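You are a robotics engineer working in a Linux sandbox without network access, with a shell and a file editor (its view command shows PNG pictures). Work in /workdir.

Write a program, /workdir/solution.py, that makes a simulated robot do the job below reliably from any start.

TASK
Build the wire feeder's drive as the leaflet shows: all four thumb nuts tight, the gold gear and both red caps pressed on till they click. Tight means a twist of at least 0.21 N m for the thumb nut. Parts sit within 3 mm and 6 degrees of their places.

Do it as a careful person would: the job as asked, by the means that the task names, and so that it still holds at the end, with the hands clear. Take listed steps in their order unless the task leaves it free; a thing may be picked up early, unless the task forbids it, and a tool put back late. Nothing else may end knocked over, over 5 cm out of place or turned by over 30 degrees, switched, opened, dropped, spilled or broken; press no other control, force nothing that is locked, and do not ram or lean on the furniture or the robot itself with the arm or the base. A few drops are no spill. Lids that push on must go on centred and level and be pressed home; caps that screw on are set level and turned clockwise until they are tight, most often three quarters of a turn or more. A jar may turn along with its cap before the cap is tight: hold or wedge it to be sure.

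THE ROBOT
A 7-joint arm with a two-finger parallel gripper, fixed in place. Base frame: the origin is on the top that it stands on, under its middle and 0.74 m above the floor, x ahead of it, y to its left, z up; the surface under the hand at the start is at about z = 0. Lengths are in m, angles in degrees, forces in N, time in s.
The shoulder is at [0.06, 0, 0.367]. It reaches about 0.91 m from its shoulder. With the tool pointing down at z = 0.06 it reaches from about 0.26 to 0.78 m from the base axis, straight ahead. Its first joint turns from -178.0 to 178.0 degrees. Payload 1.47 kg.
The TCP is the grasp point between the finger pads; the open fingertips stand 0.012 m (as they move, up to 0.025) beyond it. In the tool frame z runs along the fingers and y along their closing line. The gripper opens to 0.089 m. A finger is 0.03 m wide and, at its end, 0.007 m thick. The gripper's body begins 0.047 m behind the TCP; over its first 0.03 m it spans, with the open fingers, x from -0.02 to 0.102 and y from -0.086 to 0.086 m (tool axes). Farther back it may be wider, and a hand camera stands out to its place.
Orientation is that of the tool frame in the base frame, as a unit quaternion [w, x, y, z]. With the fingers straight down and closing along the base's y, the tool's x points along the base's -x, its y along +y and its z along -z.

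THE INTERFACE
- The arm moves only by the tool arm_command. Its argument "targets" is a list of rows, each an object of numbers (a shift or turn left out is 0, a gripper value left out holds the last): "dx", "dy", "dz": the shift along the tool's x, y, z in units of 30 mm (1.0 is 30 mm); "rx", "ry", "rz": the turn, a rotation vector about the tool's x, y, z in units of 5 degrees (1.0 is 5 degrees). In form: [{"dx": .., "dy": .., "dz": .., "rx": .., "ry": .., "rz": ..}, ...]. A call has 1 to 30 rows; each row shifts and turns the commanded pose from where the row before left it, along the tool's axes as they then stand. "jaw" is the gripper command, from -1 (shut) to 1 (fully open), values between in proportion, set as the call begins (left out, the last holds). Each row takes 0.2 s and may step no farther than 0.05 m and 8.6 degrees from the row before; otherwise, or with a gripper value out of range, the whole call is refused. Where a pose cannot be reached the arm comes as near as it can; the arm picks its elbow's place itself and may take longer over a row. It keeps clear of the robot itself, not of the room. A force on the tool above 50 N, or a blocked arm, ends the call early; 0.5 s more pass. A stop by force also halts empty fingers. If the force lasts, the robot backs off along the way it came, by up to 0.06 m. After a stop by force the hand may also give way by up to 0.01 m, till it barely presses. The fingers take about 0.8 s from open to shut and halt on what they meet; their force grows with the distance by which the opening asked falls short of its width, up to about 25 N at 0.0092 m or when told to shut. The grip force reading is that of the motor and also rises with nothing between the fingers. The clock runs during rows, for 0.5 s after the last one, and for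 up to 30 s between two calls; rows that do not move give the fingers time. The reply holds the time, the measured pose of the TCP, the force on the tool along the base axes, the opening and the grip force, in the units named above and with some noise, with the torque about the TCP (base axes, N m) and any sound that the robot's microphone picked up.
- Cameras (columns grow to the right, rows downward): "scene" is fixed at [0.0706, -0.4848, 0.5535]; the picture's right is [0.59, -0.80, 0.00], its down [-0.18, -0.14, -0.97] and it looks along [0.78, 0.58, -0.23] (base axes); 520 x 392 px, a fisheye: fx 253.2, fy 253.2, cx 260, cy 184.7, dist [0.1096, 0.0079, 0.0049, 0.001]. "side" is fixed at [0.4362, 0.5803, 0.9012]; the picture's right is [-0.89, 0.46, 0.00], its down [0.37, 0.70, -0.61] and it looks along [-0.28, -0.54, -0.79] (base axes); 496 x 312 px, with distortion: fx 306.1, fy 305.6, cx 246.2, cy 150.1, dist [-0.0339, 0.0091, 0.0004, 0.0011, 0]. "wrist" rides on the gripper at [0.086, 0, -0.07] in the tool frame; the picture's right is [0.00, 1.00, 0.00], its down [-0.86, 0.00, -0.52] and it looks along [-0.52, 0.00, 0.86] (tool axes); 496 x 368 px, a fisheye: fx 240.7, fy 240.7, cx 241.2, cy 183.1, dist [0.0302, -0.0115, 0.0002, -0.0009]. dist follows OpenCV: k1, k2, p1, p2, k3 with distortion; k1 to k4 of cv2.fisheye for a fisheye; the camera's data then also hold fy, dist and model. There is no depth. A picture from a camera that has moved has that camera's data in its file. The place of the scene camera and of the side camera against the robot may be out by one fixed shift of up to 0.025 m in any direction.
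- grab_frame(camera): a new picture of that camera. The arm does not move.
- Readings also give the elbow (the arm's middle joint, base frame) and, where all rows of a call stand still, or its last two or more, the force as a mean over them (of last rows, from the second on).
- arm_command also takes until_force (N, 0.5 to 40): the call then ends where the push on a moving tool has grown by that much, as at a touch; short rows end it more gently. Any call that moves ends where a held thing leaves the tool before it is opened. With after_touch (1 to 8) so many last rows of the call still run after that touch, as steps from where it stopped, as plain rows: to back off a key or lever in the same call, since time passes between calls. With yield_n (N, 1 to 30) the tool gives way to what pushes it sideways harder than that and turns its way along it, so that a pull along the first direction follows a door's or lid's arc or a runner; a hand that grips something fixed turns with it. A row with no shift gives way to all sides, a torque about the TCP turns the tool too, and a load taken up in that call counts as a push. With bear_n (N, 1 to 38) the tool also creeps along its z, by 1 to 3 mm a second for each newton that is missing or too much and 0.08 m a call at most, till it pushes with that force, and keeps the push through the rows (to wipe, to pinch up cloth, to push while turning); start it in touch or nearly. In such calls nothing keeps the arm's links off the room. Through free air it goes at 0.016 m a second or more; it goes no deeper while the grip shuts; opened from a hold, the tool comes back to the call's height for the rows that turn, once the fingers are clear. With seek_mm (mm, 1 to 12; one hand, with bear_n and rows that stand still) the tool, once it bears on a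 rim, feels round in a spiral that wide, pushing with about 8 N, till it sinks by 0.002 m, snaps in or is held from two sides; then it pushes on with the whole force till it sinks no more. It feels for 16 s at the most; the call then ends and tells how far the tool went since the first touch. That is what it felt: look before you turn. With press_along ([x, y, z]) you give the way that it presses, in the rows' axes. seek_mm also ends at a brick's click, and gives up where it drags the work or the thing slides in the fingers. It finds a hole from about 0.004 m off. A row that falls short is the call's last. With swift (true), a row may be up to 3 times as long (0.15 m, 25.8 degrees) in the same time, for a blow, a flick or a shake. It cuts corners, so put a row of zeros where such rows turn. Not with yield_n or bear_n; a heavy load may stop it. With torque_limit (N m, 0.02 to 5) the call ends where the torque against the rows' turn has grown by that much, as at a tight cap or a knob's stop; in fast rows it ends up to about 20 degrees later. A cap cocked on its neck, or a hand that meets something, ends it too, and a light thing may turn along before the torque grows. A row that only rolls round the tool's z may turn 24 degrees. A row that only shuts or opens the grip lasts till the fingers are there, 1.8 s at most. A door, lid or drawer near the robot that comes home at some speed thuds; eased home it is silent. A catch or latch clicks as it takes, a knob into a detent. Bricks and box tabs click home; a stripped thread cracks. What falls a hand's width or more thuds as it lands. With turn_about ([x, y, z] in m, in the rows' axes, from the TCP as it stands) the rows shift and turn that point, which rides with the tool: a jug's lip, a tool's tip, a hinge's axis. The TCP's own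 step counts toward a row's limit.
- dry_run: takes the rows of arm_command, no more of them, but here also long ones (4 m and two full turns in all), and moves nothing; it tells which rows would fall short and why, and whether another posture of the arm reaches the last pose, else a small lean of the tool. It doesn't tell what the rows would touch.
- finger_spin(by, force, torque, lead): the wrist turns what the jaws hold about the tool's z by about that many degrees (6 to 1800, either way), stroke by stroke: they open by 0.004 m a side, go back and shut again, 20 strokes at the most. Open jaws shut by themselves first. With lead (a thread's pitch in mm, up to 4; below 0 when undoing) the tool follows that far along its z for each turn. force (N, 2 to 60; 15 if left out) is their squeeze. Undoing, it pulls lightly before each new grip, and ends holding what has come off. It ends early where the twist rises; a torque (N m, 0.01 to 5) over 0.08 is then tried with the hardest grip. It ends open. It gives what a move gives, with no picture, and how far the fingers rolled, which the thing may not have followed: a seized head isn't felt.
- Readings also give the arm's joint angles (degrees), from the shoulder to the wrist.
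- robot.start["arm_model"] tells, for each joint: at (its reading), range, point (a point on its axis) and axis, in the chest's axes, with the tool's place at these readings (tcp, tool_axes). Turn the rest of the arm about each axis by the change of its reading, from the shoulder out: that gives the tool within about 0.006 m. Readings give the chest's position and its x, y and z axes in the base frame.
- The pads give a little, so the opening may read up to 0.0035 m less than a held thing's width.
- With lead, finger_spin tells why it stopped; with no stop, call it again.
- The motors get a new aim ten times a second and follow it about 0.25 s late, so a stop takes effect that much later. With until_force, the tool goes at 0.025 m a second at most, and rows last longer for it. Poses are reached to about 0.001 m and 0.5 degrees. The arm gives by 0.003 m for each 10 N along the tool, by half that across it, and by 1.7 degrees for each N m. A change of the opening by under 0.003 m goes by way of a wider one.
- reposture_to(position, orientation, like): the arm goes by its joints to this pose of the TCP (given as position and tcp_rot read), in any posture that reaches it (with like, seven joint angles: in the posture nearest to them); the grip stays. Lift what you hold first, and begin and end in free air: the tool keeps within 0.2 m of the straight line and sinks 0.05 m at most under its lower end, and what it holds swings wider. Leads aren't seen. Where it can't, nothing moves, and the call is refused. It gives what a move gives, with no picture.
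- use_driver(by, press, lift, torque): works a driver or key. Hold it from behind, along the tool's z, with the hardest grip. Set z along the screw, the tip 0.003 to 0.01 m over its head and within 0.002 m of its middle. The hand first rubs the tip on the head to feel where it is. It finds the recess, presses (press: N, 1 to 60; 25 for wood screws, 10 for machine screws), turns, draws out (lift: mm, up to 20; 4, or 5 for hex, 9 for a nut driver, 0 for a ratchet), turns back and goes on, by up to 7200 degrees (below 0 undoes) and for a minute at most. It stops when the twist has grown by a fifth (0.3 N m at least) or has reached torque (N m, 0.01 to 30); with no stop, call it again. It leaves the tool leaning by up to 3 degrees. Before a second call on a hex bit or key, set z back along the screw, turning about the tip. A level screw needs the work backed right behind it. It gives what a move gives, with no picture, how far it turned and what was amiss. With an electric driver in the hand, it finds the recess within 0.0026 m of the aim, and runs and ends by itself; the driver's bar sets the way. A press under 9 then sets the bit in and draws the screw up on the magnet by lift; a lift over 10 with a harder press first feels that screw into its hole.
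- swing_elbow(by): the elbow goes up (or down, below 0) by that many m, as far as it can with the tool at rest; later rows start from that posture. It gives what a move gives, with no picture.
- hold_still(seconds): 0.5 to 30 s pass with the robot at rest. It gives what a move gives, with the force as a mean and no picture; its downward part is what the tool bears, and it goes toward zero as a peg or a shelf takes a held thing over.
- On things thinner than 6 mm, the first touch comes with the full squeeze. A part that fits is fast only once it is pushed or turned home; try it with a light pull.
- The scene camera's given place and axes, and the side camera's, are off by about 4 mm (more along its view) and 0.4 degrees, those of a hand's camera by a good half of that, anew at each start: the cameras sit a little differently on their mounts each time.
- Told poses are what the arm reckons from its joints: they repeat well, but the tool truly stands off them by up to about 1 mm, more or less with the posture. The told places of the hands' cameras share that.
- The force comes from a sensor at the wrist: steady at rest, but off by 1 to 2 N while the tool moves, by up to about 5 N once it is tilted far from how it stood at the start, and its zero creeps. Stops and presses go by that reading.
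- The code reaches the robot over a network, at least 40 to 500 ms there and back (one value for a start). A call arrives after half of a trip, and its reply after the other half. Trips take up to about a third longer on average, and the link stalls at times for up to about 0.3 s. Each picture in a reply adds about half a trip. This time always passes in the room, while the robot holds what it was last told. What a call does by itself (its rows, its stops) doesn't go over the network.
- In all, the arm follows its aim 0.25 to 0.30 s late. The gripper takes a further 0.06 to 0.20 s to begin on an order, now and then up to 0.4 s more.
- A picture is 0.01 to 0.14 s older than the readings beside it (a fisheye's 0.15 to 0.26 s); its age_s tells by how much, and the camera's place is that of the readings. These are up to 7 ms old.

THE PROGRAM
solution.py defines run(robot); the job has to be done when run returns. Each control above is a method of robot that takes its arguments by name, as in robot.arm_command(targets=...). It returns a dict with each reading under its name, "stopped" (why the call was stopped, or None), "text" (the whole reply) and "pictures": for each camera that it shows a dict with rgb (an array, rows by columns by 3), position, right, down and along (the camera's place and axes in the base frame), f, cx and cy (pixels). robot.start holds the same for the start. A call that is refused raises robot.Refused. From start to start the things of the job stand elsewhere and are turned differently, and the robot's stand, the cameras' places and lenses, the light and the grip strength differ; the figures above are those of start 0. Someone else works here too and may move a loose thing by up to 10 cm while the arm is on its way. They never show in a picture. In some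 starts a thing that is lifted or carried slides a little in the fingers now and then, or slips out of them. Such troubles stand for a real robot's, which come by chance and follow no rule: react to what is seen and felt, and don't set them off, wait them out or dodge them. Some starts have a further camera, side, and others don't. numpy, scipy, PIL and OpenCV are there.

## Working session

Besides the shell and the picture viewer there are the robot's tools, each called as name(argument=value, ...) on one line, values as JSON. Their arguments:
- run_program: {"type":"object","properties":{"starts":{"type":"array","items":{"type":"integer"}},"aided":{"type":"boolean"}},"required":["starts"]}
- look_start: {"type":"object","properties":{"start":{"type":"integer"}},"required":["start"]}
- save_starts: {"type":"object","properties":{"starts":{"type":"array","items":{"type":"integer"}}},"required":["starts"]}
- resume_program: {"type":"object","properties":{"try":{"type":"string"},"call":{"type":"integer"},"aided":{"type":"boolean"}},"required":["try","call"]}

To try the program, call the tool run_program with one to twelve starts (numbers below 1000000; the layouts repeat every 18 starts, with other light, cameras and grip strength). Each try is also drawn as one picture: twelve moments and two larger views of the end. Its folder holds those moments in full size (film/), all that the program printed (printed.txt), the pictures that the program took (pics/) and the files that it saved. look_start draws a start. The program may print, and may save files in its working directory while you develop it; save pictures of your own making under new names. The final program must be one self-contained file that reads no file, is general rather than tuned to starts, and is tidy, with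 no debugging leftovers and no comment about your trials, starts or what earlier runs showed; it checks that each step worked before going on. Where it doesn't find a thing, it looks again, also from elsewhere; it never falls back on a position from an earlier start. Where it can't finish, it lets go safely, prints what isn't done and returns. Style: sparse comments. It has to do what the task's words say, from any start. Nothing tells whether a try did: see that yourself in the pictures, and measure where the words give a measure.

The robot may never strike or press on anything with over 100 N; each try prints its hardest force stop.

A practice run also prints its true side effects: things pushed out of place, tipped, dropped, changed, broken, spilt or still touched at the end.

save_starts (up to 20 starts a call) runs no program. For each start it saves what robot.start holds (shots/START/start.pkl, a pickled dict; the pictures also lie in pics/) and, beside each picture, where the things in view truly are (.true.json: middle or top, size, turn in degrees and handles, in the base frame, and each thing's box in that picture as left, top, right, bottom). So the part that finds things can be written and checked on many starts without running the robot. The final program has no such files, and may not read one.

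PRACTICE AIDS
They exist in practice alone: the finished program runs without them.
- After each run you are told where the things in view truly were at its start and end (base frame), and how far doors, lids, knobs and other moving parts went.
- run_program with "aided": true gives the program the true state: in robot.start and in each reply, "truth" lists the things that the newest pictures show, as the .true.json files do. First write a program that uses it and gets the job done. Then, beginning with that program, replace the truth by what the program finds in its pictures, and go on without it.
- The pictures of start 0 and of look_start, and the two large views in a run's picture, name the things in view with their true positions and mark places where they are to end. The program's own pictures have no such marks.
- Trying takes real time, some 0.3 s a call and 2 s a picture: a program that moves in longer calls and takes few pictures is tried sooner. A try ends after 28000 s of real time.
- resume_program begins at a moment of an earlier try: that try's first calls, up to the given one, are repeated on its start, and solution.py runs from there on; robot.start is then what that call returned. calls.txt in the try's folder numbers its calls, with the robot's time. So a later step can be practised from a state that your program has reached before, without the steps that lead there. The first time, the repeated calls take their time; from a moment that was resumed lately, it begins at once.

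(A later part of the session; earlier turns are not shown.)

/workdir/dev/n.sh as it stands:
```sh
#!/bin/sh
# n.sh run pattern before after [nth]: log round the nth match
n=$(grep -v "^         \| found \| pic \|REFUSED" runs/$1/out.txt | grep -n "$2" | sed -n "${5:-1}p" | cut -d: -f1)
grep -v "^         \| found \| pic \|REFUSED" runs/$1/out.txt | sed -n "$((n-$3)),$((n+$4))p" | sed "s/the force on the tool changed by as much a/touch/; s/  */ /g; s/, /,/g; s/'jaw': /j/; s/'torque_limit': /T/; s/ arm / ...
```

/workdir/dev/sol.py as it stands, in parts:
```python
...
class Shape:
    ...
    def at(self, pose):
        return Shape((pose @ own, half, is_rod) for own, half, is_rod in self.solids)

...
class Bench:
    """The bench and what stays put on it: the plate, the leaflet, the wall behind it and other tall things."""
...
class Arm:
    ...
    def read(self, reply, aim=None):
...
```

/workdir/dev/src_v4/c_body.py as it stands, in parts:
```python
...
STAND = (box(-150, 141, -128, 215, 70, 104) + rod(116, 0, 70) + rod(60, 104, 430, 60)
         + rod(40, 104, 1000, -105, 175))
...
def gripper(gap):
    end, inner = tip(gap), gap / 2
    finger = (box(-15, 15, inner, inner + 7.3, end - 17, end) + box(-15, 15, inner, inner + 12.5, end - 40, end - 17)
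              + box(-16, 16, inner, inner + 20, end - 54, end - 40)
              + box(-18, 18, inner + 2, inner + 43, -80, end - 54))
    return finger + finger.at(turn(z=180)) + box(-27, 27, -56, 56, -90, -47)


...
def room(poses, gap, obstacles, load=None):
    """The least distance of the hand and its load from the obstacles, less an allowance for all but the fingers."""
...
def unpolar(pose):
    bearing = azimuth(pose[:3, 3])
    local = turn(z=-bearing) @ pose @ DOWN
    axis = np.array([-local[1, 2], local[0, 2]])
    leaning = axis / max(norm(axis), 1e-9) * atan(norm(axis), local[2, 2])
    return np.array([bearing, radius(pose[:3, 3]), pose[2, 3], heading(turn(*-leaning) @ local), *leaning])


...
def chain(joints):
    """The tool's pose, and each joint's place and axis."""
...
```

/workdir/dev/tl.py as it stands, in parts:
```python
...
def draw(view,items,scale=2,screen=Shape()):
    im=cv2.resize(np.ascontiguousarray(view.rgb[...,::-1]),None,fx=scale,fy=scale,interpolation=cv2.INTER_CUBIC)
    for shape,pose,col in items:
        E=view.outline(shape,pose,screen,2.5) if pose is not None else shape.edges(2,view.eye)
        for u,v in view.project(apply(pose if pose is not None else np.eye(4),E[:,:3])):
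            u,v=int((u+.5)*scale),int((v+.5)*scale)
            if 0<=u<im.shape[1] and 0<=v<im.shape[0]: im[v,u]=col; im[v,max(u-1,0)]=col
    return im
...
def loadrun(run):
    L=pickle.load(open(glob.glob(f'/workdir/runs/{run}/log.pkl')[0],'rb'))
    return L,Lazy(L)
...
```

run_program(starts=[174,175,176,177,178,179,180,181,182,183,184,185], aided=true)

```text
start 174: the program ran to its end; ended at 1014 s after 390 calls; force stops 0; side effects: none; picture: runs/035_start174/film.png
truly, at the start (base frame, m): inlet guide middle [0.082, 0.75, 0.02], turned -108.0 degrees; middle guide middle [0.352, 0.399, 0.02], turned 5.0 degrees; outlet guide middle [0.269, 0.057, 0.02], turned 143.0 degrees; roll gear middle [0.161, 0.498, 0.014], turned -94.0 degrees; grooved roll middle [0.116, 0.427, 0.006], turned 54.0 degrees; pressure arm middle [0.406, 0.506, 0.019], turned 4.0 degrees; pressure roll middle [0.167, 0.651, 0.006], turned 133.0 degrees; roll gear middle [0.379, -0.045, 0.014], turned -21.0 degrees; grooved roll middle [0.224, -0.131, 0.006], turned 158.0 degrees; pressure arm middle [0.447, 0.256, 0.019], turned -97.0 degrees; pressure roll middle [0.463, 0.039, 0.006], turned -121.0 degrees; drive gear middle [0.291, 0.171, 0.012], turned 169.0 degrees; roll cap middle [0.249, 0.637, 0.008], turned -9.0 degrees; thumb nut middle [0.306, 0.462, 0.009], turned -84.0 degrees; thumb nut middle [0.267, 0.56, 0.009], turned -81.0 degrees; roll cap middle [0.453, -0.076, 0.008], turned 74.0 degrees
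truly, at the end (base frame, m): inlet guide middle [0.258, 0.387, 0.058], turned -90.0 degrees; middle guide middle [0.258, 0.315, 0.058], turned 90.0 degrees; outlet guide middle [0.258, 0.243, 0.058], turned -90.0 degrees; roll gear middle [0.238, 0.349, 0.06], turned -154.0 degrees; grooved roll middle [0.238, 0.348, 0.068], turned 124.0 degrees; pressure arm middle [0.288, 0.255, 0.065], turned 111.0 degrees; pressure roll middle [0.279, 0.281, 0.068], turned 52.0 degrees; roll gear middle [0.238, 0.281, 0.06], turned 48.0 degrees; grooved roll middle [0.238, 0.281, 0.068], turned -171.0 degrees; pressure arm middle [0.288, 0.375, 0.065], turned -112.0 degrees; pressure roll middle [0.278, 0.349, 0.068], turned -104.0 degrees; drive gear middle [0.217, 0.315, 0.058], turned -81.0 degrees; roll cap middle [0.278, 0.349, 0.082], turned -9.0 degrees; thumb nut middle [0.238, 0.349, 0.083], turned 57.0 degrees; thumb nut middle [0.298, 0.399, 0.07], turned 50.0 degrees; roll cap middle [0.278, 0.281, 0.082], turned 124.0 degrees
The drive is built.
max err 1.9
sim 1013 s, real 931 s, 390 calls

start 175: the program ran to its end; ended at 1249 s after 510 calls; force stops 1, the hardest at 50 N; side effects: none; picture: runs/035_start175/film.png
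truly, at the start (base frame, m): inlet guide middle [0.509, 0.018, 0.02], turned 41.0 degrees; middle guide middle [0.565, -0.036, 0.02], turned 54.0 degrees; outlet guide middle [0.217, -0.155, 0.02], turned 32.0 degrees; roll gear middle [0.648, 0.324, 0.014], turned -122.0 degrees; grooved roll middle [0.402, 0.167, 0.006], turned -124.0 degrees; pressure arm middle [0.425, 0.311, 0.019], turned 142.0 degrees; pressure roll middle [0.577, 0.056, 0.006], turned -98.0 degrees; roll gear middle [0.335, -0.222, 0.014], turned 43.0 degrees; grooved roll middle [0.015, -0.325, 0.006], turned 159.0 degrees; pressure arm middle [0.288, -0.41, 0.019], turned 135.0 degrees; pressure roll middle [0.39, -0.16, 0.006], turned 151.0 degrees; drive gear middle [0.584, 0.226, 0.012], turned 87.0 degrees; roll cap middle [0.441, -0.069, 0.008], turned 79.0 degrees; thumb nut middle [0.52, 0.131, 0.009], turned 98.0 degrees; thumb nut middle [0.497, -0.08, 0.009], turned 88.0 degrees; roll cap middle [0.274, -0.257, 0.008], turned -156.0 degrees
truly, at the end (base frame, m): inlet guide middle [0.385, 0.02, 0.058], turned -135.0 degrees; middle guide middle [0.334, -0.031, 0.058], turned 45.0 degrees; outlet guide middle [0.284, -0.082, 0.058], turned -136.0 degrees; roll gear middle [0.296, -0.04, 0.06], turned 164.0 degrees; grooved roll middle [0.344, 0.007, 0.068], turned 172.0 degrees; pressure arm middle [0.399, -0.01, 0.065], turned -156.0 degrees; pressure roll middle [0.325, -0.068, 0.068], turned -150.0 degrees; roll gear middle [0.344, 0.007, 0.06], turned 96.0 degrees; grooved roll middle [0.296, -0.04, 0.068], turned -76.0 degrees; pressure arm middle [0.313, -0.094, 0.065], turned 66.0 degrees; pressure roll middle [0.374, -0.021, 0.068], turned 177.0 degrees; drive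 gear middle [0.305, -0.001, 0.058], turned 67.0 degrees; roll cap middle [0.373, -0.021, 0.082], turned 84.0 degrees; thumb nut middle [0.422, 0.001, 0.07], turned 155.0 degrees; thumb nut middle [0.344, 0.008, 0.083], turned -171.0 degrees; roll cap middle [0.324, -0.069, 0.082], turned -121.0 degrees
Trying again: the outlet guide slipped out of the fingers.
Trying again: the arm fell short of its aim.
Trying again: the middle guide slid in the fingers.
Trying again: the middle guide slipped out of the fingers.
The drive is built.
max err 1.4
sim 1248 s, real 1080 s, 510 calls

start 176: the program ran to its end; ended at 990 s after 423 calls; force stops 0; side effects: none; picture: runs/035_start176/film.png
truly, at the start (base frame, m): inlet guide middle [0.429, 0.0, 0.02], turned 103.0 degrees; middle guide middle [0.503, 0.024, 0.02], turned -20.0 degrees; outlet guide middle [0.205, -0.282, 0.02], turned 88.0 degrees; roll gear middle [0.381, 0.044, 0.014], turned -137.0 degrees; grooved roll middle [0.496, 0.133, 0.006], turned -153.0 degrees; pressure arm middle [0.534, 0.233, 0.019], turned 125.0 degrees; pressure roll middle [0.188, 0.143, 0.006], turned -54.0 degrees; roll gear middle [0.079, -0.358, 0.014], turned -130.0 degrees; grooved roll middle [0.257, -0.464, 0.006], turned 138.0 degrees; pressure arm middle [0.398, -0.113, 0.019], turned 105.0 degrees; pressure roll middle [-0.011, -0.291, 0.006], turned 144.0 degrees; drive gear middle [0.338, -0.301, 0.012], turned -133.0 degrees; roll cap middle [0.393, -0.241, 0.008], turned 22.0 degrees; thumb nut middle [0.472, -0.094, 0.009], turned -76.0 degrees; thumb nut middle [0.472, 0.067, 0.009], turned -54.0 degrees; roll cap middle [0.036, -0.452, 0.008], turned -21.0 degrees
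truly, at the end (base frame, m): inlet guide middle [0.314, -0.05, 0.058], turned -135.0 degrees; middle guide middle [0.264, -0.101, 0.058], turned 46.0 degrees; outlet guide middle [0.213, -0.152, 0.058], turned -135.0 degrees; roll gear middle [0.274, -0.063, 0.06], turned -163.0 degrees; grooved roll middle [0.274, -0.063, 0.068], turned -108.0 degrees; pressure arm middle [0.243, -0.165, 0.065], turned 67.0 degrees; pressure roll middle [0.253, -0.14, 0.068], turned -145.0 degrees; roll gear middle [0.226, -0.111, 0.06], turned -75.0 degrees; grooved roll middle [0.226, -0.111, 0.068], turned 163.0 degrees; pressure arm middle [0.328, -0.08, 0.065], turned -157.0 degrees; pressure roll middle [0.302, -0.091, 0.068], turned -61.0 degrees; drive gear middle [0.234, -0.072, 0.058], turned -127.0 degrees; roll cap middle [0.302, -0.091, 0.082], turned 37.0 degrees; thumb nut middle [0.274, -0.063, 0.083], turned 27.0 degrees; thumb nut middle [0.351, -0.07, 0.07], turned 135.0 degrees; roll cap middle [0.254, -0.139, 0.082], turned 24.0 degrees
Trying again: the thumb nut isn't where it was.
The drive is built.
max err 1.3
sim 990 s, real 920 s, 423 calls

start 177: the program ran to its end; ended at 1095 s after 478 calls; force stops 0; side effects: none; picture: runs/035_start177/film.png
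truly, at the start (base frame, m): inlet guide middle [0.105, 0.338, 0.02], turned -89.0 degrees; middle guide middle [0.184, 0.107, 0.02], turned 39.0 degrees; outlet guide middle [0.478, 0.363, 0.02], turned -39.0 degrees; roll gear middle [0.057, 0.273, 0.014], turned -149.0 degrees; grooved roll middle [0.358, 0.105, 0.006], turned -127.0 degrees; pressure arm middle [0.161, 0.215, 0.019], turned 119.0 degrees; pressure roll middle [0.286, 0.421, 0.006], turned -87.0 degrees; roll gear middle [0.409, 0.43, 0.014], turned 35.0 degrees; grooved roll middle [0.69, 0.241, 0.006], turned 21.0 degrees; pressure arm middle [0.715, 0.414, 0.019], turned -44.0 degrees; pressure roll middle [0.645, 0.316, 0.006], turned 120.0 degrees; drive gear middle [0.211, 0.314, 0.012], turned 92.0 degrees; roll cap middle [0.234, 0.365, 0.008], turned -124.0 degrees; thumb nut middle [0.263, 0.14, 0.009], turned -173.0 degrees; thumb nut middle [0.232, 0.242, 0.009], turned 27.0 degrees; roll cap middle [0.635, 0.374, 0.008], turned 100.0 degrees
truly, at the end (base frame, m): inlet guide middle [0.313, 0.258, 0.058], turned 0.0 degrees; middle guide middle [0.385, 0.258, 0.058], turned -180.0 degrees; outlet guide middle [0.457, 0.258, 0.058], turned -1.0 degrees; roll gear middle [0.419, 0.238, 0.06], turned 161.0 degrees; grooved roll middle [0.351, 0.237, 0.068], turned -135.0 degrees; pressure arm middle [0.445, 0.288, 0.065], turned -158.0 degrees; pressure roll middle [0.351, 0.277, 0.068], turned -15.0 degrees; roll gear middle [0.351, 0.238, 0.06], turned 28.0 degrees; grooved roll middle [0.419, 0.238, 0.068], turned 121.0 degrees; pressure arm middle [0.325, 0.288, 0.065], turned -22.0 degrees; pressure roll middle [0.419, 0.278, 0.068], turned 9.0 degrees; drive gear middle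 [0.385, 0.216, 0.058], turned 62.0 degrees; roll cap middle [0.351, 0.277, 0.082], turned -135.0 degrees; thumb nut middle [0.419, 0.238, 0.083], turned -108.0 degrees; thumb nut middle [0.351, 0.238, 0.083], turned -179.0 degrees; roll cap middle [0.419, 0.278, 0.082], turned 120.0 degrees
Trying again: the grooved roll slipped out of the fingers.
Trying again: the pressure roll slipped out of the fingers.
Trying again: the pressure roll slid in the fingers.
The drive is built.
max err 1.9
sim 1095 s, real 996 s, 478 calls

start 178: the program ran to its end; ended at 1049 s after 478 calls; force stops 0; side effects: none; picture: runs/035_start178/film.png
truly, at the start (base frame, m): inlet guide middle [0.392, 0.05, 0.02], turned -146.0 degrees; middle guide middle [0.602, 0.212, 0.02], turned -110.0 degrees; outlet guide middle [0.214, -0.417, 0.02], turned 2.0 degrees; roll gear middle [0.469, 0.283, 0.014], turned -79.0 degrees; grooved roll middle [0.34, 0.221, 0.006], turned 175.0 degrees; pressure arm middle [0.263, 0.103, 0.019], turned 110.0 degrees; pressure roll middle [0.576, -0.008, 0.006], turned -66.0 degrees; roll gear middle [-0.058, -0.373, 0.014], turned -7.0 degrees; grooved roll middle [0.31, -0.288, 0.006], turned -58.0 degrees; pressure arm middle [0.197, -0.217, 0.019], turned -125.0 degrees; pressure roll middle [0.288, -0.208, 0.006], turned 135.0 degrees; drive gear middle [0.519, 0.127, 0.012], turned -60.0 degrees; roll cap middle [0.43, -0.064, 0.008], turned 12.0 degrees; thumb nut middle [0.417, 0.245, 0.009], turned 24.0 degrees; thumb nut middle [0.491, -0.014, 0.009], turned -98.0 degrees; roll cap middle [0.079, -0.228, 0.008], turned -102.0 degrees
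truly, at the end (base frame, m): inlet guide middle [0.35, -0.015, 0.058], turned -135.0 degrees; middle guide middle [0.299, -0.066, 0.058], turned -135.0 degrees; outlet guide middle [0.248, -0.117, 0.058], turned -135.0 degrees; roll gear middle [0.309, -0.027, 0.06], turned -73.0 degrees; grooved roll middle [0.261, -0.076, 0.068], turned 29.0 degrees; pressure arm middle [0.363, -0.045, 0.065], turned -157.0 degrees; pressure roll middle [0.289, -0.104, 0.068], turned -97.0 degrees; roll gear middle [0.261, -0.076, 0.06], turned 79.0 degrees; grooved roll middle [0.308, -0.027, 0.068], turned 58.0 degrees; pressure arm middle [0.278, -0.13, 0.065], turned 67.0 degrees; pressure roll middle [0.338, -0.056, 0.068], turned 171.0 degrees; drive gear middle [0.27, -0.037, 0.058], turned -85.0 degrees; roll cap middle [0.338, -0.056, 0.082], turned -13.0 degrees; thumb nut middle [0.261, -0.076, 0.083], turned 72.0 degrees; thumb nut middle [0.309, -0.028, 0.083], turned -5.0 degrees; roll cap middle [0.289, -0.104, 0.082], turned -117.0 degrees
Trying again: the grooved roll slipped out of the fingers.
The drive is built.
max err 1.9
sim 1049 s, real 1025 s, 478 calls

start 179: the program ran to its end; ended at 1235 s after 544 calls; force stops 0; side effects: none; picture: runs/035_start179/film.png
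truly, at the start (base frame, m): inlet guide middle [0.449, 0.186, 0.02], turned -86.0 degrees; middle guide middle [0.441, 0.139, 0.02], turned -61.0 degrees; outlet guide middle [0.405, 0.089, 0.02], turned -97.0 degrees; roll gear middle [0.086, 0.374, 0.014], turned 103.0 degrees; grooved roll middle [0.127, 0.265, 0.006], turned 128.0 degrees; pressure arm middle [0.427, 0.301, 0.019], turned -135.0 degrees; pressure roll middle [0.362, 0.168, 0.006], turned -1.0 degrees; roll gear middle [0.231, -0.13, 0.014], turned -113.0 degrees; grooved roll middle [0.302, -0.344, 0.006], turned 4.0 degrees; pressure arm middle [0.284, -0.25, 0.019], turned 25.0 degrees; pressure roll middle [0.43, -0.201, 0.006], turned 156.0 degrees; drive gear middle [0.117, 0.474, 0.012], turned 87.0 degrees; roll cap middle [0.26, 0.3, 0.008], turned -137.0 degrees; thumb nut middle [0.25, 0.491, 0.009], turned -18.0 degrees; thumb nut middle [0.105, 0.53, 0.009], turned 58.0 degrees; roll cap middle [0.413, -0.295, 0.008], turned -36.0 degrees
truly, at the end (base frame, m): inlet guide middle [0.258, 0.187, 0.058], turned -90.0 degrees; middle guide middle [0.258, 0.115, 0.058], turned -90.0 degrees; outlet guide middle [0.258, 0.043, 0.058], turned -91.0 degrees; roll gear middle [0.238, 0.081, 0.06], turned 30.0 degrees; grooved roll middle [0.238, 0.148, 0.068], turned 15.0 degrees; pressure arm middle [0.288, 0.175, 0.065], turned -112.0 degrees; pressure roll middle [0.278, 0.08, 0.068], turned -32.0 degrees; roll gear middle [0.238, 0.149, 0.06], turned -32.0 degrees; grooved roll middle [0.238, 0.082, 0.068], turned 125.0 degrees; pressure arm middle [0.288, 0.055, 0.065], turned 112.0 degrees; pressure roll middle [0.278, 0.149, 0.068], turned 112.0 degrees; drive gear middle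 [0.217, 0.115, 0.058], turned 87.0 degrees; roll cap middle [0.278, 0.149, 0.082], turned -167.0 degrees; thumb nut middle [0.298, 0.199, 0.07], turned -3.0 degrees; thumb nut middle [0.298, 0.031, 0.07], turned 23.0 degrees; roll cap middle [0.278, 0.081, 0.082], turned 25.0 degrees
Trying again: the roll gear slipped out of the fingers.
Trying again: the pressure roll slipped out of the fingers.
Trying again: the pressure roll can't be gripped where it lies.
Trying again: the pressure roll slid in the fingers.
Setting it down failed: the pressure roll slipped out of the fingers.
Trying again: the pressure roll can't be gripped where it lies.
The drive is built.
max err 1.7
sim 1234 s, real 1095 s, 544 calls

start 180: the program ran to its end; ended at 1079 s after 494 calls; force stops 0; side effects: none; picture: runs/035_start180/film.png
truly, at the start (base frame, m): inlet guide middle [0.357, -0.084, 0.02], turned -138.0 degrees; middle guide middle [0.067, 0.405, 0.02], turned -7.0 degrees; outlet guide middle [0.272, -0.227, 0.02], turned -57.0 degrees; roll gear middle [0.316, 0.267, 0.014], turned 176.0 degrees; grooved roll middle [0.326, 0.182, 0.006], turned 101.0 degrees; pressure arm middle [0.397, 0.245, 0.019], turned -121.0 degrees; pressure roll middle [0.386, 0.099, 0.006], turned 180.0 degrees; roll gear middle [0.298, -0.155, 0.014], turned 121.0 degrees; grooved roll middle [0.116, -0.352, 0.006], turned 38.0 degrees; pressure arm middle [0.173, 0.183, 0.019], turned -142.0 degrees; pressure roll middle [0.28, -0.326, 0.006], turned 127.0 degrees; drive gear middle [0.23, 0.327, 0.012], turned 43.0 degrees; roll cap middle [0.246, 0.405, 0.008], turned -13.0 degrees; thumb nut middle [0.334, 0.353, 0.009], turned 176.0 degrees; thumb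 nut middle [0.056, 0.298, 0.009], turned 131.0 degrees; roll cap middle [0.172, -0.365, 0.008], turned -9.0 degrees
truly, at the end (base frame, m): inlet guide middle [0.258, 0.087, 0.058], turned -90.0 degrees; middle guide middle [0.258, 0.015, 0.058], turned -90.0 degrees; outlet guide middle [0.258, -0.057, 0.058], turned -90.0 degrees; roll gear middle [0.238, -0.019, 0.06], turned 112.0 degrees; grooved roll middle [0.238, 0.05, 0.068], turned 104.0 degrees; pressure arm middle [0.289, 0.075, 0.065], turned -112.0 degrees; pressure roll middle [0.278, 0.049, 0.068], turned -136.0 degrees; roll gear middle [0.238, 0.049, 0.06], turned 170.0 degrees; grooved roll middle [0.238, -0.019, 0.068], turned 107.0 degrees; pressure arm middle [0.288, -0.045, 0.065], turned 112.0 degrees; pressure roll middle [0.278, -0.019, 0.068], turned -164.0 degrees; drive gear middle [0.217, 0.015, 0.058], turned -5.0 degrees; roll cap middle [0.278, -0.019, 0.082], turned -86.0 degrees; thumb nut middle [0.238, -0.019, 0.083], turned -150.0 degrees; thumb nut middle [0.298, 0.099, 0.07], turned 154.0 degrees; roll cap middle [0.278, 0.049, 0.082], turned 61.0 degrees
Trying again: the drive gear isn't where it was.
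Trying again: the pressure roll slipped out of the fingers.
Trying again: the pressure roll slipped out of the fingers.
The drive is built.
max err 2.2
sim 1079 s, real 1030 s, 494 calls

start 181: the program ran to its end; ended at 1014 s after 464 calls; force stops 0; side effects: none; picture: runs/035_start181/film.png
truly, at the start (base frame, m): inlet guide middle [0.675, 0.201, 0.02], turned 166.0 degrees; middle guide middle [0.315, 0.106, 0.02], turned -71.0 degrees; outlet guide middle [0.259, -0.256, 0.02], turned -153.0 degrees; roll gear middle [0.451, -0.009, 0.014], turned -15.0 degrees; grooved roll middle [0.53, 0.055, 0.006], turned 174.0 degrees; pressure arm middle [0.419, 0.322, 0.019], turned 172.0 degrees; pressure roll middle [0.489, 0.186, 0.006], turned 121.0 degrees; roll gear middle [0.248, -0.418, 0.014], turned 46.0 degrees; grooved roll middle [0.07, -0.323, 0.006], turned 143.0 degrees; pressure arm middle [0.245, 0.112, 0.019], turned 22.0 degrees; pressure roll middle [0.146, -0.279, 0.006], turned -11.0 degrees; drive gear middle [0.416, 0.061, 0.012], turned 121.0 degrees; roll cap middle [0.24, 0.212, 0.008], turned 47.0 degrees; thumb nut middle [0.591, 0.002, 0.009], turned -166.0 degrees; thumb nut middle [0.6, 0.163, 0.009], turned 17.0 degrees; roll cap middle [0.265, -0.317, 0.008], turned 47.0 degrees
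truly, at the end (base frame, m): inlet guide middle [0.35, -0.015, 0.058], turned -135.0 degrees; middle guide middle [0.299, -0.066, 0.058], turned -135.0 degrees; outlet guide middle [0.248, -0.117, 0.058], turned -136.0 degrees; roll gear middle [0.309, -0.027, 0.06], turned -21.0 degrees; grooved roll middle [0.309, -0.027, 0.068], turned 124.0 degrees; pressure arm middle [0.278, -0.13, 0.065], turned 67.0 degrees; pressure roll middle [0.289, -0.104, 0.068], turned 16.0 degrees; roll gear middle [0.261, -0.076, 0.06], turned 91.0 degrees; grooved roll middle [0.261, -0.076, 0.068], turned -101.0 degrees; pressure arm middle [0.363, -0.045, 0.065], turned -157.0 degrees; pressure roll middle [0.337, -0.056, 0.068], turned -29.0 degrees; drive gear middle [0.27, -0.037, 0.058], turned 107.0 degrees; roll cap middle [0.289, -0.104, 0.082], turned -18.0 degrees; thumb nut middle [0.309, -0.028, 0.083], turned -104.0 degrees; thumb nut middle [0.387, -0.035, 0.07], turned 136.0 degrees; roll cap middle [0.338, -0.056, 0.082], turned 72.0 degrees
Trying again: the fingers didn't get the thumb nut.
The drive is built.
max err 1.3
sim 1014 s, real 953 s, 464 calls

start 182: the program ran to its end; ended at 1042 s after 437 calls; force stops 0; side effects: none; picture: runs/035_start182/film.png
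truly, at the start (base frame, m): inlet guide middle [0.622, 0.155, 0.02], turned -63.0 degrees; middle guide middle [0.515, 0.135, 0.02], turned -131.0 degrees; outlet guide middle [0.313, -0.311, 0.02], turned 11.0 degrees; roll gear middle [0.531, 0.217, 0.014], turned 86.0 degrees; grooved roll middle [0.67, 0.354, 0.006], turned -25.0 degrees; pressure arm middle [0.356, -0.142, 0.019], turned 70.0 degrees; pressure roll middle [0.278, 0.163, 0.006], turned -50.0 degrees; roll gear middle [0.291, -0.39, 0.014], turned 14.0 degrees; grooved roll middle [0.425, -0.163, 0.006], turned -130.0 degrees; pressure arm middle [0.218, -0.122, 0.019], turned -161.0 degrees; pressure roll middle [-0.044, -0.22, 0.006], turned 86.0 degrees; drive gear middle [0.642, 0.254, 0.012], turned -77.0 degrees; roll cap middle [0.555, 0.07, 0.008], turned 163.0 degrees; thumb nut middle [0.515, 0.041, 0.009], turned -24.0 degrees; thumb nut middle [0.327, 0.222, 0.009], turned 62.0 degrees; roll cap middle [0.083, -0.226, 0.008], turned 36.0 degrees
truly, at the end (base frame, m): inlet guide middle [0.421, 0.056, 0.058], turned -135.0 degrees; middle guide middle [0.37, 0.005, 0.058], turned -135.0 degrees; outlet guide middle [0.319, -0.046, 0.058], turned -135.0 degrees; roll gear middle [0.379, 0.043, 0.06], turned 31.0 degrees; grooved roll middle [0.331, -0.005, 0.068], turned -122.0 degrees; pressure arm middle [0.434, 0.026, 0.065], turned -157.0 degrees; pressure roll middle [0.408, 0.015, 0.068], turned -95.0 degrees; roll gear middle [0.331, -0.005, 0.06], turned 86.0 degrees; grooved roll middle [0.379, 0.043, 0.068], turned -105.0 degrees; pressure arm middle [0.349, -0.059, 0.065], turned 67.0 degrees; pressure roll middle [0.36, -0.034, 0.068], turned 120.0 degrees;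 drive gear middle [0.341, 0.034, 0.058], turned -92.0 degrees; roll cap middle [0.408, 0.015, 0.082], turned -162.0 degrees; thumb nut middle [0.38, 0.043, 0.083], turned 38.0 degrees; thumb nut middle [0.332, -0.005, 0.083], turned 113.0 degrees; roll cap middle [0.36, -0.034, 0.082], turned 71.0 degrees
The drive is built.
max err 1.4
sim 1042 s, real 974 s, 437 calls

start 183: the program ran to its end; ended at 1146 s after 486 calls; force stops 0; side effects: none; picture: runs/035_start183/film.png
truly, at the start (base frame, m): inlet guide middle [0.349, 0.18, 0.02], turned 171.0 degrees; middle guide middle [0.394, 0.078, 0.02], turned 140.0 degrees; outlet guide middle [0.45, -0.01, 0.02], turned -50.0 degrees; roll gear middle [0.315, 0.232, 0.014], turned 22.0 degrees; grooved roll middle [0.374, 0.348, 0.006], turned 123.0 degrees; pressure arm middle [0.469, 0.162, 0.019], turned 139.0 degrees; pressure roll middle [0.465, 0.411, 0.006], turned 170.0 degrees; roll gear middle [0.209, -0.296, 0.014], turned 151.0 degrees; grooved roll middle [0.076, -0.3, 0.006], turned 144.0 degrees; pressure arm middle [-0.005, -0.203, 0.019], turned 34.0 degrees; pressure roll middle [0.169, -0.196, 0.006], turned 48.0 degrees; drive gear middle [0.506, 0.067, 0.012], turned -4.0 degrees; roll cap middle [0.431, -0.046, 0.008], turned 140.0 degrees; thumb nut middle [0.487, 0.332, 0.009], turned 28.0 degrees; thumb nut middle [0.545, 0.233, 0.009], turned 99.0 degrees; roll cap middle [0.353, -0.085, 0.008], turned -73.0 degrees
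truly, at the end (base frame, m): inlet guide middle [0.315, 0.091, 0.058], turned -135.0 degrees; middle guide middle [0.264, 0.041, 0.058], turned -135.0 degrees; outlet guide middle [0.213, -0.01, 0.058], turned -135.0 degrees; roll gear middle [0.274, 0.079, 0.06], turned 8.0 degrees; grooved roll middle [0.274, 0.079, 0.068], turned 138.0 degrees; pressure arm middle [0.328, 0.061, 0.065], turned -157.0 degrees; pressure roll middle [0.254, 0.001, 0.068], turned 75.0 degrees; roll gear middle [0.226, 0.03, 0.06], turned -134.0 degrees; grooved roll middle [0.226, 0.03, 0.068], turned 90.0 degrees; pressure arm middle [0.243, -0.024, 0.065], turned 67.0 degrees; pressure roll middle [0.302, 0.05, 0.068], turned 24.0 degrees; drive gear middle [0.234, 0.07, 0.058], turned 18.0 degrees; roll cap middle [0.254, 0.002, 0.082], turned 155.0 degrees; thumb nut middle [0.233, -0.047, 0.07], turned 106.0 degrees; thumb nut middle [0.351, 0.071, 0.07], turned 130.0 degrees; roll cap middle [0.302, 0.05, 0.082], turned -117.0 degrees
Trying again: the grooved roll slid in the fingers.
The drive is built.
max err 1.7
sim 1146 s, real 1025 s, 486 calls

start 184: the program ran to its end; ended at 1129 s after 492 calls; force stops 0; side effects: none; picture: runs/035_start184/film.png
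truly, at the start (base frame, m): inlet guide middle [0.212, 0.253, 0.02], turned -104.0 degrees; middle guide middle [0.258, 0.582, 0.02], turned 152.0 degrees; outlet guide middle [0.284, -0.141, 0.02], turned -102.0 degrees; roll gear middle [0.367, 0.182, 0.014], turned 109.0 degrees; grooved roll middle [0.155, 0.465, 0.006], turned -9.0 degrees; pressure arm middle [0.135, 0.317, 0.019], turned -115.0 degrees; pressure roll middle [0.394, 0.253, 0.006], turned -100.0 degrees; roll gear middle [0.429, -0.01, 0.014], turned -133.0 degrees; grooved roll middle [0.166, -0.202, 0.006], turned -135.0 degrees; pressure arm middle [0.401, -0.101, 0.019], turned -157.0 degrees; pressure roll middle [0.408, -0.321, 0.006], turned 119.0 degrees; drive gear middle [0.083, 0.503, 0.012], turned -123.0 degrees; roll cap middle [0.34, 0.397, 0.008], turned -12.0 degrees; thumb nut middle [0.312, 0.454, 0.009], turned -132.0 degrees; thumb nut middle [0.403, 0.345, 0.009], turned -23.0 degrees; thumb nut middle [0.478, -0.119, 0.009], turned -118.0 degrees
truly, at the end (base frame, m): inlet guide middle [0.258, 0.187, 0.058], turned -90.0 degrees; middle guide middle [0.258, 0.115, 0.058], turned 90.0 degrees; outlet guide middle [0.258, 0.043, 0.058], turned -91.0 degrees; roll gear middle [0.238, 0.149, 0.06], turned 120.0 degrees; grooved roll middle [0.238, 0.081, 0.068], turned -18.0 degrees; pressure arm middle [0.289, 0.175, 0.065], turned -111.0 degrees; pressure roll middle [0.278, 0.149, 0.068], turned -101.0 degrees; roll gear middle [0.238, 0.081, 0.06], turned -105.0 degrees; grooved roll middle [0.239, 0.149, 0.068], turned -144.0 degrees; pressure arm middle [0.288, 0.055, 0.065], turned 113.0 degrees; pressure roll middle [0.277, 0.081, 0.068], turned -163.0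 degrees; drive gear middle [0.217, 0.115, 0.058], turned 147.0 degrees; roll cap middle [0.279, 0.149, 0.082], turned -72.0 degrees; thumb nut middle [0.298, 0.031, 0.07], turned -137.0 degrees; thumb nut middle [0.238, 0.081, 0.083], turned 104.0 degrees; roll cap middle [0.277, 0.081, 0.082], turned 105.0 degrees
Trying again: the fingers didn't get the roll gear.
The drive is built.
max err 1.8
sim 1129 s, real 1074 s, 492 calls

start 185: the program ran to its end; ended at 1344 s after 507 calls; force stops 0; side effects: none; picture: runs/035_start185/film.png
truly, at the start (base frame, m): inlet guide middle [-0.013, 0.65, 0.02], turned 115.0 degrees; middle guide middle [0.363, 0.505, 0.02], turned -160.0 degrees; outlet guide middle [0.364, 0.31, 0.02], turned 59.0 degrees; roll gear middle [0.093, 0.458, 0.014], turned 91.0 degrees; grooved roll middle [0.205, 0.668, 0.006], turned 66.0 degrees; pressure arm middle [0.403, 0.675, 0.019], turned -1.0 degrees; pressure roll middle [0.201, 0.741, 0.006], turned -97.0 degrees; roll gear middle [0.203, 0.094, 0.014], turned 46.0 degrees; grooved roll middle [0.243, -0.029, 0.006], turned 57.0 degrees; pressure arm middle [0.237, 0.252, 0.019], turned -122.0 degrees; pressure roll middle [0.34, 0.189, 0.006], turned -84.0 degrees; drive gear middle [0.422, 0.322, 0.012], turned 48.0 degrees; roll cap middle [0.177, 0.562, 0.008], turned -8.0 degrees; thumb nut middle [0.368, 0.56, 0.009], turned -85.0 degrees; thumb nut middle [0.315, 0.756, 0.009], turned 32.0 degrees; roll cap middle [0.475, 0.138, 0.008], turned -113.0 degrees
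truly, at the end (base frame, m): inlet guide middle [0.258, 0.487, 0.058], turned -90.0 degrees; middle guide middle [0.257, 0.415, 0.058], turned -90.0 degrees; outlet guide middle [0.258, 0.343, 0.058], turned -91.0 degrees; roll gear middle [0.238, 0.449, 0.06], turned 75.0 degrees; grooved roll middle [0.237, 0.45, 0.068], turned 90.0 degrees; pressure arm middle [0.288, 0.355, 0.065], turned 112.0 degrees; pressure roll middle [0.278, 0.381, 0.068], turned -60.0 degrees; roll gear middle [0.238, 0.381, 0.06], turned 109.0 degrees; grooved roll middle [0.238, 0.382, 0.068], turned 56.0 degrees; pressure arm middle [0.288, 0.475, 0.065], turned -112.0 degrees; pressure roll middle [0.278, 0.45, 0.068], turned -74.0 degrees; drive gear middle [0.216, 0.415, 0.058], turned 65.0 degrees; roll cap middle [0.278, 0.449, 0.082], turned -18.0 degrees; thumb nut middle [0.238, 0.449, 0.083], turned 80.0 degrees; thumb nut middle [0.298, 0.499, 0.07], turned 142.0 degrees; roll cap middle [0.278, 0.381, 0.082], turned -44.0 degrees
Trying again: the outlet guide slipped out of the fingers.
Trying again: the outlet guide slipped out of the fingers.
Trying again: the pressure arm slipped out of the fingers.
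Trying again: the grooved roll slid in the fingers.
The drive is built.
max err 1.8
sim 1343 s, real 1164 s, 507 calls
```

```bash
cd /workdir; sh dev/n.sh 035_start175 "fell short" 14 6; echo; sh dev/n.sh 034_start168 "fell short" 8 4
```

```text
 103.3 #53 1 rz0 {j-1.0} [ 221.2 -152.3 46.6] F [0.3,0.2,0.4] Tz 0.0 gap 13.9/27.8 [15,52,-68,161,-84,-47,4] 
 105.7 #54 11 rz60 [ 275.3 -149. 158. ] F [-0.1,-0.1,0.2] Tz 0.0 gap 0.0/22.1 [37,58,-94,150,-111,-64,58] row 7: the held thing left the tool; the commande 
 105.7 TROUBLE the outlet guide slipped out of the fingers
 105.7 ===== step 0 outlet guide 0.1s [([-21.0,235.0,85.0,66.0],-9.8),([-21.0,235.0,85.0,-114.0],-8.4)]
 107.1 #55 2 rz-2 {j1.0} [ 291.7 -159.5 189.3] F [0.2,0.5,-0.2] Tz 0.01 gap 76.1/0.1 [37,57,-98,144,-116,-68,61] 
 111.0 #58 2 rz4 {j1.0} [ 280.3 -176.6 190.1] F [0.2,0.1,-0.1] Tz 0.0 gap 88.8/0.0 [33,57,-98,144,-116,-68,61] 
 112.3 grip 0.2s outlet guide [ 211. -120.2 7. ] yaw -112 lean 90 sc 0.73+0.07 ([-36.0,196.0,30.0,104.0,-2.0,8.0],34.6,'slanted')
 116.8 #61 10 rz-56 {j0.01} [ 223.7 -117.8 79.3] F [-0.2,0.1,0.2] Tz 0.01 gap 45.1/0.1 [26,45,-73,155,-111,-43,3] 
 118.1 grip 0.1s outlet guide [ 210.8 -120.5 7. ] yaw -112 lean 90 sc 0.70+0.10 ([-37.0,196.0,30.0,104.0,-2.0,8.0],34.6,'slanted')
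 120.5 #64 1 rz-0 {j0.01} [ 223.4 -119. 79.2] F [0.2,0.2,0.3] Tz 0.0 gap 45.1/0.0 [25,45,-73,155,-111,-43,2] 
 123.3 #65 5 rz0 {'until_force': 5} [ 216.5 -117.1 30.1] F [0.0,0.3,0.1] Tz 0.01 gap 45.1/0.0 [13,46,-59,157,-96,-37,-12] 
 125.4 #66 1 rz0 {j-1.0} [ 216.5 -117. 30.1] F [0.3,0.5,0.4] Tz -0.02 gap 40.8/28.3 [14,47,-59,157,-96,-36,-11] 
 126.7 #67 2 rz0 [ 223.5 -119.2 89.4] F [0.0,0.1,-1.5] Tz 0.0 gap 40.8/27.3 [28,44,-76,154,-115,-44,5] 
 130.7 #68 14 rz85 [ 144.4 -363.3 64.4] F [0.0,0.0,0.6] Tz 0.0 gap 41.3/0.3 [-26,67,-70,124,-100,-62,54] row 14: the force on the tool passed its limit at 
 130.7 TROUBLE the fell short of its aim
 132.2 #69 3 rz3 [ 125.1 -383. 54.9] F [0.2,0.1,0.1] Tz 0.01 gap 40.1/0.1 [-32,69,-68,120,-100,-62,56] 
 134.6 #70 4 rz0 {'until_force': 4} [ 125.3 -382.8 24.5] F [0.2,0.2,0.5] Tz 0.01 gap 40.1/0.1 [-34,72,-65,119,-95,-60,54] row 4: touch 
 135.9 #71 1 rz0 {j0.02} [ 125.3 -382.7 24.4] F [0.2,0.1,0.0] Tz 0.01 gap 45.1/0.0 [-34,72,-65,119,-95,-60,54] 
 138.4 #72 8 rz0 [ 125. -382.6 74.5] F [-0.2,0.1,0.1] Tz -0.02 gap 45.1/0.0 [-31,67,-71,120,-102,-63,56] 
 138.4 ===== step 0 outlet guide 0.1s [([-21.0,235.0,85.0,66.0],-9.2),([-21.0,235.0,85.0,-114.0],-9.0)]
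 141.6 #73 10 rz64 {j1.0} [ 117.7 -324.6 254.7] F [0.2,0.1,0.1] Tz 0.0 gap 88.8/0.1 [-12,56,-101,128,-123,-77,125] 

 123.4 #73 12 rz-81 {j-0.28} [682.5 278.1 83.3] F [0.1,-0.3,0.4] Tz 0.03 gap 32.4/0.0 [1,56,27,85,-27,31,-13] 
 126.2 #74 5 rz0 {'until_force': 5} [691.6 287.4 35.4] F [0.7,0.1,0.5] Tz 0.04 gap 32.4/0.0 [4,64,25,78,-28,30,-14] 
 127.4 #75 1 rz0 {j-1.0} [691.5 287.7 35.2] F [0.3,0.0,0.3] Tz 0.03 gap 20.0/28.0 [4,64,25,78,-28,30,-14] 
 128.6 #76 2 rz0 [682.6 277. 94.3] F [0.4,-0.1,0.1] Tz 0.02 gap 20.0/27.9 [1,55,27,85,-26,32,-14] 
 130.5 #77 6 rz9 [495.1 382.1 64.4] F [-3.4,2.0,7.4] Tz -0.01 gap 0.0/8.6 [23,41,16,113,-34,15,25] 
 130.5 TROUBLE the middle guide slipped out of the fingers
 130.5 ===== step 1 middle guide 0.0s [([18.0,362.0,85.0,27.0],-9.8)]
 132.8 #78 8 rz-50 {j1.0} [505.1 384.7 186. ] F [0.6,-0.1,0.2] Tz 0.02 gap 88.7/0.1 [6,31,38,112,-33,34,-28] 
 132.8 TROUBLE the fell short of its aim
 132.8 ===== step 1 middle guide 0.0s [([18.0,362.0,85.0,27.0],-9.2)]
 138.3 #79 24 rz169 {j1.0} [ 485. -238.2 279.8] F [-0.5,-0.4,0.3] Tz 0.01 gap 88.7/0.0 [-30,6,1,118,0,56,50] 
 142.9 #82 9 rz32 {j1.0} [ 197.4 -243.7 190. ] F [0.0,0.1,0.4] Tz 0.02 gap 88.7/0.2 [-51,-24,-10,165,-7,39,55] 
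 149.3 #85 20 rz-93 {j1.0} [519.2 286.1 189.8] F [0.1,0.0,-0.4] Tz 0.01 gap 88.7/0.1 [6,22,28,117,-17,38,62] 
```

```bash
cd /workdir; sed -n 66,70p runs/035_start175/calls.txt | cut -c1-400; cat runs/035_start175/printed.txt | tail -5; cat > /tmp/a.py <<'E'
exec(open('/workdir/dev/tl.py').read())
L,V=loadrun('035_start175')
B=Bench(V[:9]); B.plate=L['plate']
q=np.array([-26,67,-70,124,-100,-62,54.]); T=chain(q)[0]; print(T, unpolar(T)); print(room([T],41,B.tall),room([T],41,STAND),B.leaflet_support, B.leaflet)
print([(i,l['call']) for i,l in enumerate(L['views'][:20])])
ims=[]
for i in (7,8,0,1,15,16):
    v=V[i]; ims.append(draw(v,[(B.tall,None,(0,0,255)),(gripper(41).at(T),None,(0,255,0))],1))
cv2.imwrite('/tmp/a.png',np.vstack([np.hstack(ims[:3]),np.hstack(ims[3:])]))
E
OPENBLAS_NUM_THREADS=1 python3 -u /tmp/a.py; cat src/c_body.py
```

```text
66 125.4 s arm_command
67 126.7 s arm_command
68 130.7 s arm_command
69 132.2 s arm_command
70 134.6 s arm_command
Trying again: the middle guide slid in the fingers.
Trying again: the middle guide slipped out of the fingers.
The drive is built.
max err 1.4
sim 1248 s, real 1080 s, 510 calls
[[   0.95   -0.3     0.01  148.77]
 [  -0.3    -0.95    0.01 -361.85]
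 [   0.     -0.01   -1.     66.27]
 [   0.      0.      0.      1.  ]] [-76.22 372.58  66.27  58.95   0.5    0.5 ]
114.94934266244424 994.0 0.6913253877328167 [[  -0.75    0.66    0.    507.25]
 [  -0.66   -0.75    0.   -205.27]
 [   0.      0.      1.      0.  ]
 [   0.      0.      0.      1.  ]]
[(0, 5), (1, 8), (2, 11), (3, 14), (4, 19), (5, 22), (6, 25), (7, 28), (8, 31), (9, 34), (10, 37), (11, 40), (12, 43), (13, 50), (14, 57), (15, 60), (16, 63), (17, 79), (18, 82), (19, 85)]


# ---------------------------------------------------------------- the robot's body

OPEN, ALOFT, NEAR = 88.8, 205, 282
SHOULDER, CAMERA = np.array([60.0, 0, 367]), np.array([86.0, 0, -70])
AXES = np.eye(3)[[2, 1, 2, 1, 2, 1, 2]]
LINKS = np.array([[0, 0, 0], [0, 0, 0], [52.5, 0, 293], [-77.5, 0, 342.5], [0, 0, 0], [-76, 0, 246.8], [0, 0, 0]])
LIMITS = np.array([[-168, 168], [-110, 112], [-168, 168], [44, 180], [-168, 168], [-92, 170], [-168, 168.0]])
LEEWAY = np.array([5, 4, 5, 1, 5, 2, 6])
RANGES = {0: (NEAR - 3, 999), 1: (0, 480), -1: (0, 480)}   # how far from the first joint each side is used
STAND = (box(-150, 141, -128, 215, 70, 104) + rod(116, 0, 70) + rod(60, 104, 430, 60)
         + rod(40, 104, 1000, -105, 175))


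def tip(gap):
    """How far the fingertips stand beyond the TCP."""
    return np.sqrt(55 ** 2 - (35.465 - (OPEN - gap) / 2) ** 2) - 30.04


def gripper(gap):
    end, inner = tip(gap), gap / 2
    finger = (box(-15, 15, inner, inner + 7.3, end - 17, end) + box(-15, 15, inner, inner + 12.5, end - 40, end - 17)
              + box(-16, 16, inner, inner + 20, end - 54, end - 40)
              + box(-18, 18, inner + 2, inner + 43, -80, end - 54))
    return finger + finger.at(turn(z=180)) + box(-27, 27, -56, 56, -90, -47)


@lru_cache
def hand_points(gap):
    """Points on the hand's surface, in the tool frame."""
    fingers = gripper(gap)
    rest = (rod(44, -150, -90) + rod(44, -200, -150) + box(-62, -30, -25, 25, -135, -90)
            + box(72, 116, -22, 22, -107, -63) + box(35, 90, -15, 15, -135, -95))
    points = fingers.edges(4)[:, :3]
    return np.vstack([points[points[:, 2] > tip(gap) - 41], fingers.edges(14)[:, :3], *fingers.corners,
                      rest.edges(20)[:, :3], *rest.corners[2:]])


def room(poses, gap, obstacles, load=None):
    """The least distance of the hand and its load from the obstacles, less an allowance for all but the fingers."""
    points = hand_points(round(gap))
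    allowance = 6 * ramp(tip(gap) - points[:, 2], 30, 70)
    if load:
        points, allowance = np.vstack([points, load.rim]), np.r_[allowance, np.full(len(load.rim), 2)]
    return min((obstacles.near(pose[:3, 3], 230).distance(apply(pose, points)) - allowance).min() for pose in poses)


def azimuth(point):
    return atan(point[1] - SHOULDER[1], point[0] - SHOULDER[0])


def radius(point):
    return norm(point[:2] - SHOULDER[:2])


def polar(bearing, distance, height, twist=0.0, roll=0.0, tilt=0.0):
    """A tool pose round the first joint; at twist 0 the camera stands outward."""
    return (shift(*SHOULDER[:2]) @ turn(z=bearing) @ shift(distance, 0, height)
            @ turn(roll, tilt) @ turn(z=twist) @ DOWN)


def unpolar(pose):
    bearing = azimuth(pose[:3, 3])
    local = turn(z=-bearing) @ pose @ DOWN
    axis = np.array([-local[1, 2], local[0, 2]])
    leaning = axis / max(norm(axis), 1e-9) * atan(norm(axis), local[2, 2])
    return np.array([bearing, radius(pose[:3, 3]), pose[2, 3], heading(turn(*-leaning) @ local), *leaning])


def sweep(*corners):
    """Polar coordinates, one row of the arm apart, that lead from the first corner through the others."""
    way = []
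    for start, end in zip(corners, corners[1:]):
        change = end - start
        length = norm(change[:3] * [np.radians(max(start[1], end[1])), 1, 1])
        leaning = np.radians(max(norm(start[4:]), norm(end[4:])))
        turning = np.hypot(change[0] + change[3], norm(change[4:]) + leaning * abs(change[0]))
        way += list(np.linspace(start, end, 1 + int(np.ceil(max(length / 46, turning / 7.5) - 1e-3)))[1:])
    return way


def chain(joints):
    """The tool's pose, and each joint's place and axis."""
    pose, places, axes = shift(*SHOULDER), [], []
    for angle, axis, link in zip(joints, AXES, LINKS):
        places.append(pose[:3, 3])
        axes.append(pose[:3, :3] @ axis)
        pose = pose @ turn(*angle * axis) @ shift(*link)
    return pose @ turn(z=180), np.array(places), np.array(axes)


def jacobian(pose, places, axes):
    return np.hstack([np.cross(axes, pose[:3, 3] - places) / 300, axes])


def agility(joints):
    """Near zero where axes line up, so that the tool can't be steered finely."""
    return np.linalg.svd(jacobian(*chain(joints)), compute_uv=False)[-1]


def track(joints, poses):
    """The joint angles with which the arm would follow the poses, or None where it can't."""
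    path = [np.array(joints, float)]
    low, high = np.minimum(LIMITS[:, 0], path[0] - LEEWAY), np.maximum(LIMITS[:, 1], path[0] + LEEWAY)
    for goal in poses:
        joints = path[-1]
        for _ in range(20):
            pose, places, axes = chain(joints)
            error = np.r_[(goal - pose)[:3, 3] / 300, cv2.Rodrigues(goal[:3, :3] @ pose[:3, :3].T)[0][:, 0]]
            if norm(error) < 0.003:
                break
            slopes = jacobian(pose, places, axes)
            change = np.degrees(slopes @ np.linalg.solve(slopes.T @ slopes + 2e-4 * np.eye(6), error))
            joints = joints + change / max(1, np.abs(change).max() / 20)
        if norm(error) >= 0.003 or (joints < low).any() or (joints > high).any():
            return None
        path.append(joints)
    return path


def gate(side, bearing, twist=0.0):
    """The pose and joints at which the arm takes up a posture.

    Side 0 has the elbow up. Sides 1 and -1 have it to the left or right, with the wrist
    turned over, which reaches close to the stand.
    """
    if side:
        pose = polar(bearing, 330, 255, twist)
        joints = [bearing + 66 * side, 63, -103 * side, 129, -119 * side, -82, 116 * side - twist]
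    else:
        pose, joints = polar(bearing, NEAR, ALOFT, twist), [bearing, -24, 0, 163, 0, 41, -twist]
    path = track(np.clip(joints, *LIMITS.T), [pose])
    return pose, path and path[-1]


def strain(side, joints):
    """Above zero where the joints have strayed from a side's posture."""
    if side:
        return max(abs(joints[4] + 95 * side) - 47, joints[5] + 20, 15 - joints[1], joints[3] - 172 - 13 * side)
    return abs(joints[4]) - 75


def arm_room(joints, obstacles):
    """The least distance of the arm's links from the obstacles."""
    _, places, _ = chain(joints)
    elbow, wrist = places[3], places[4]
    return obstacles.distance(np.vstack([np.linspace(elbow, wrist, 6), 0.3 * SHOULDER + 0.7 * elbow])).min() - 58
```

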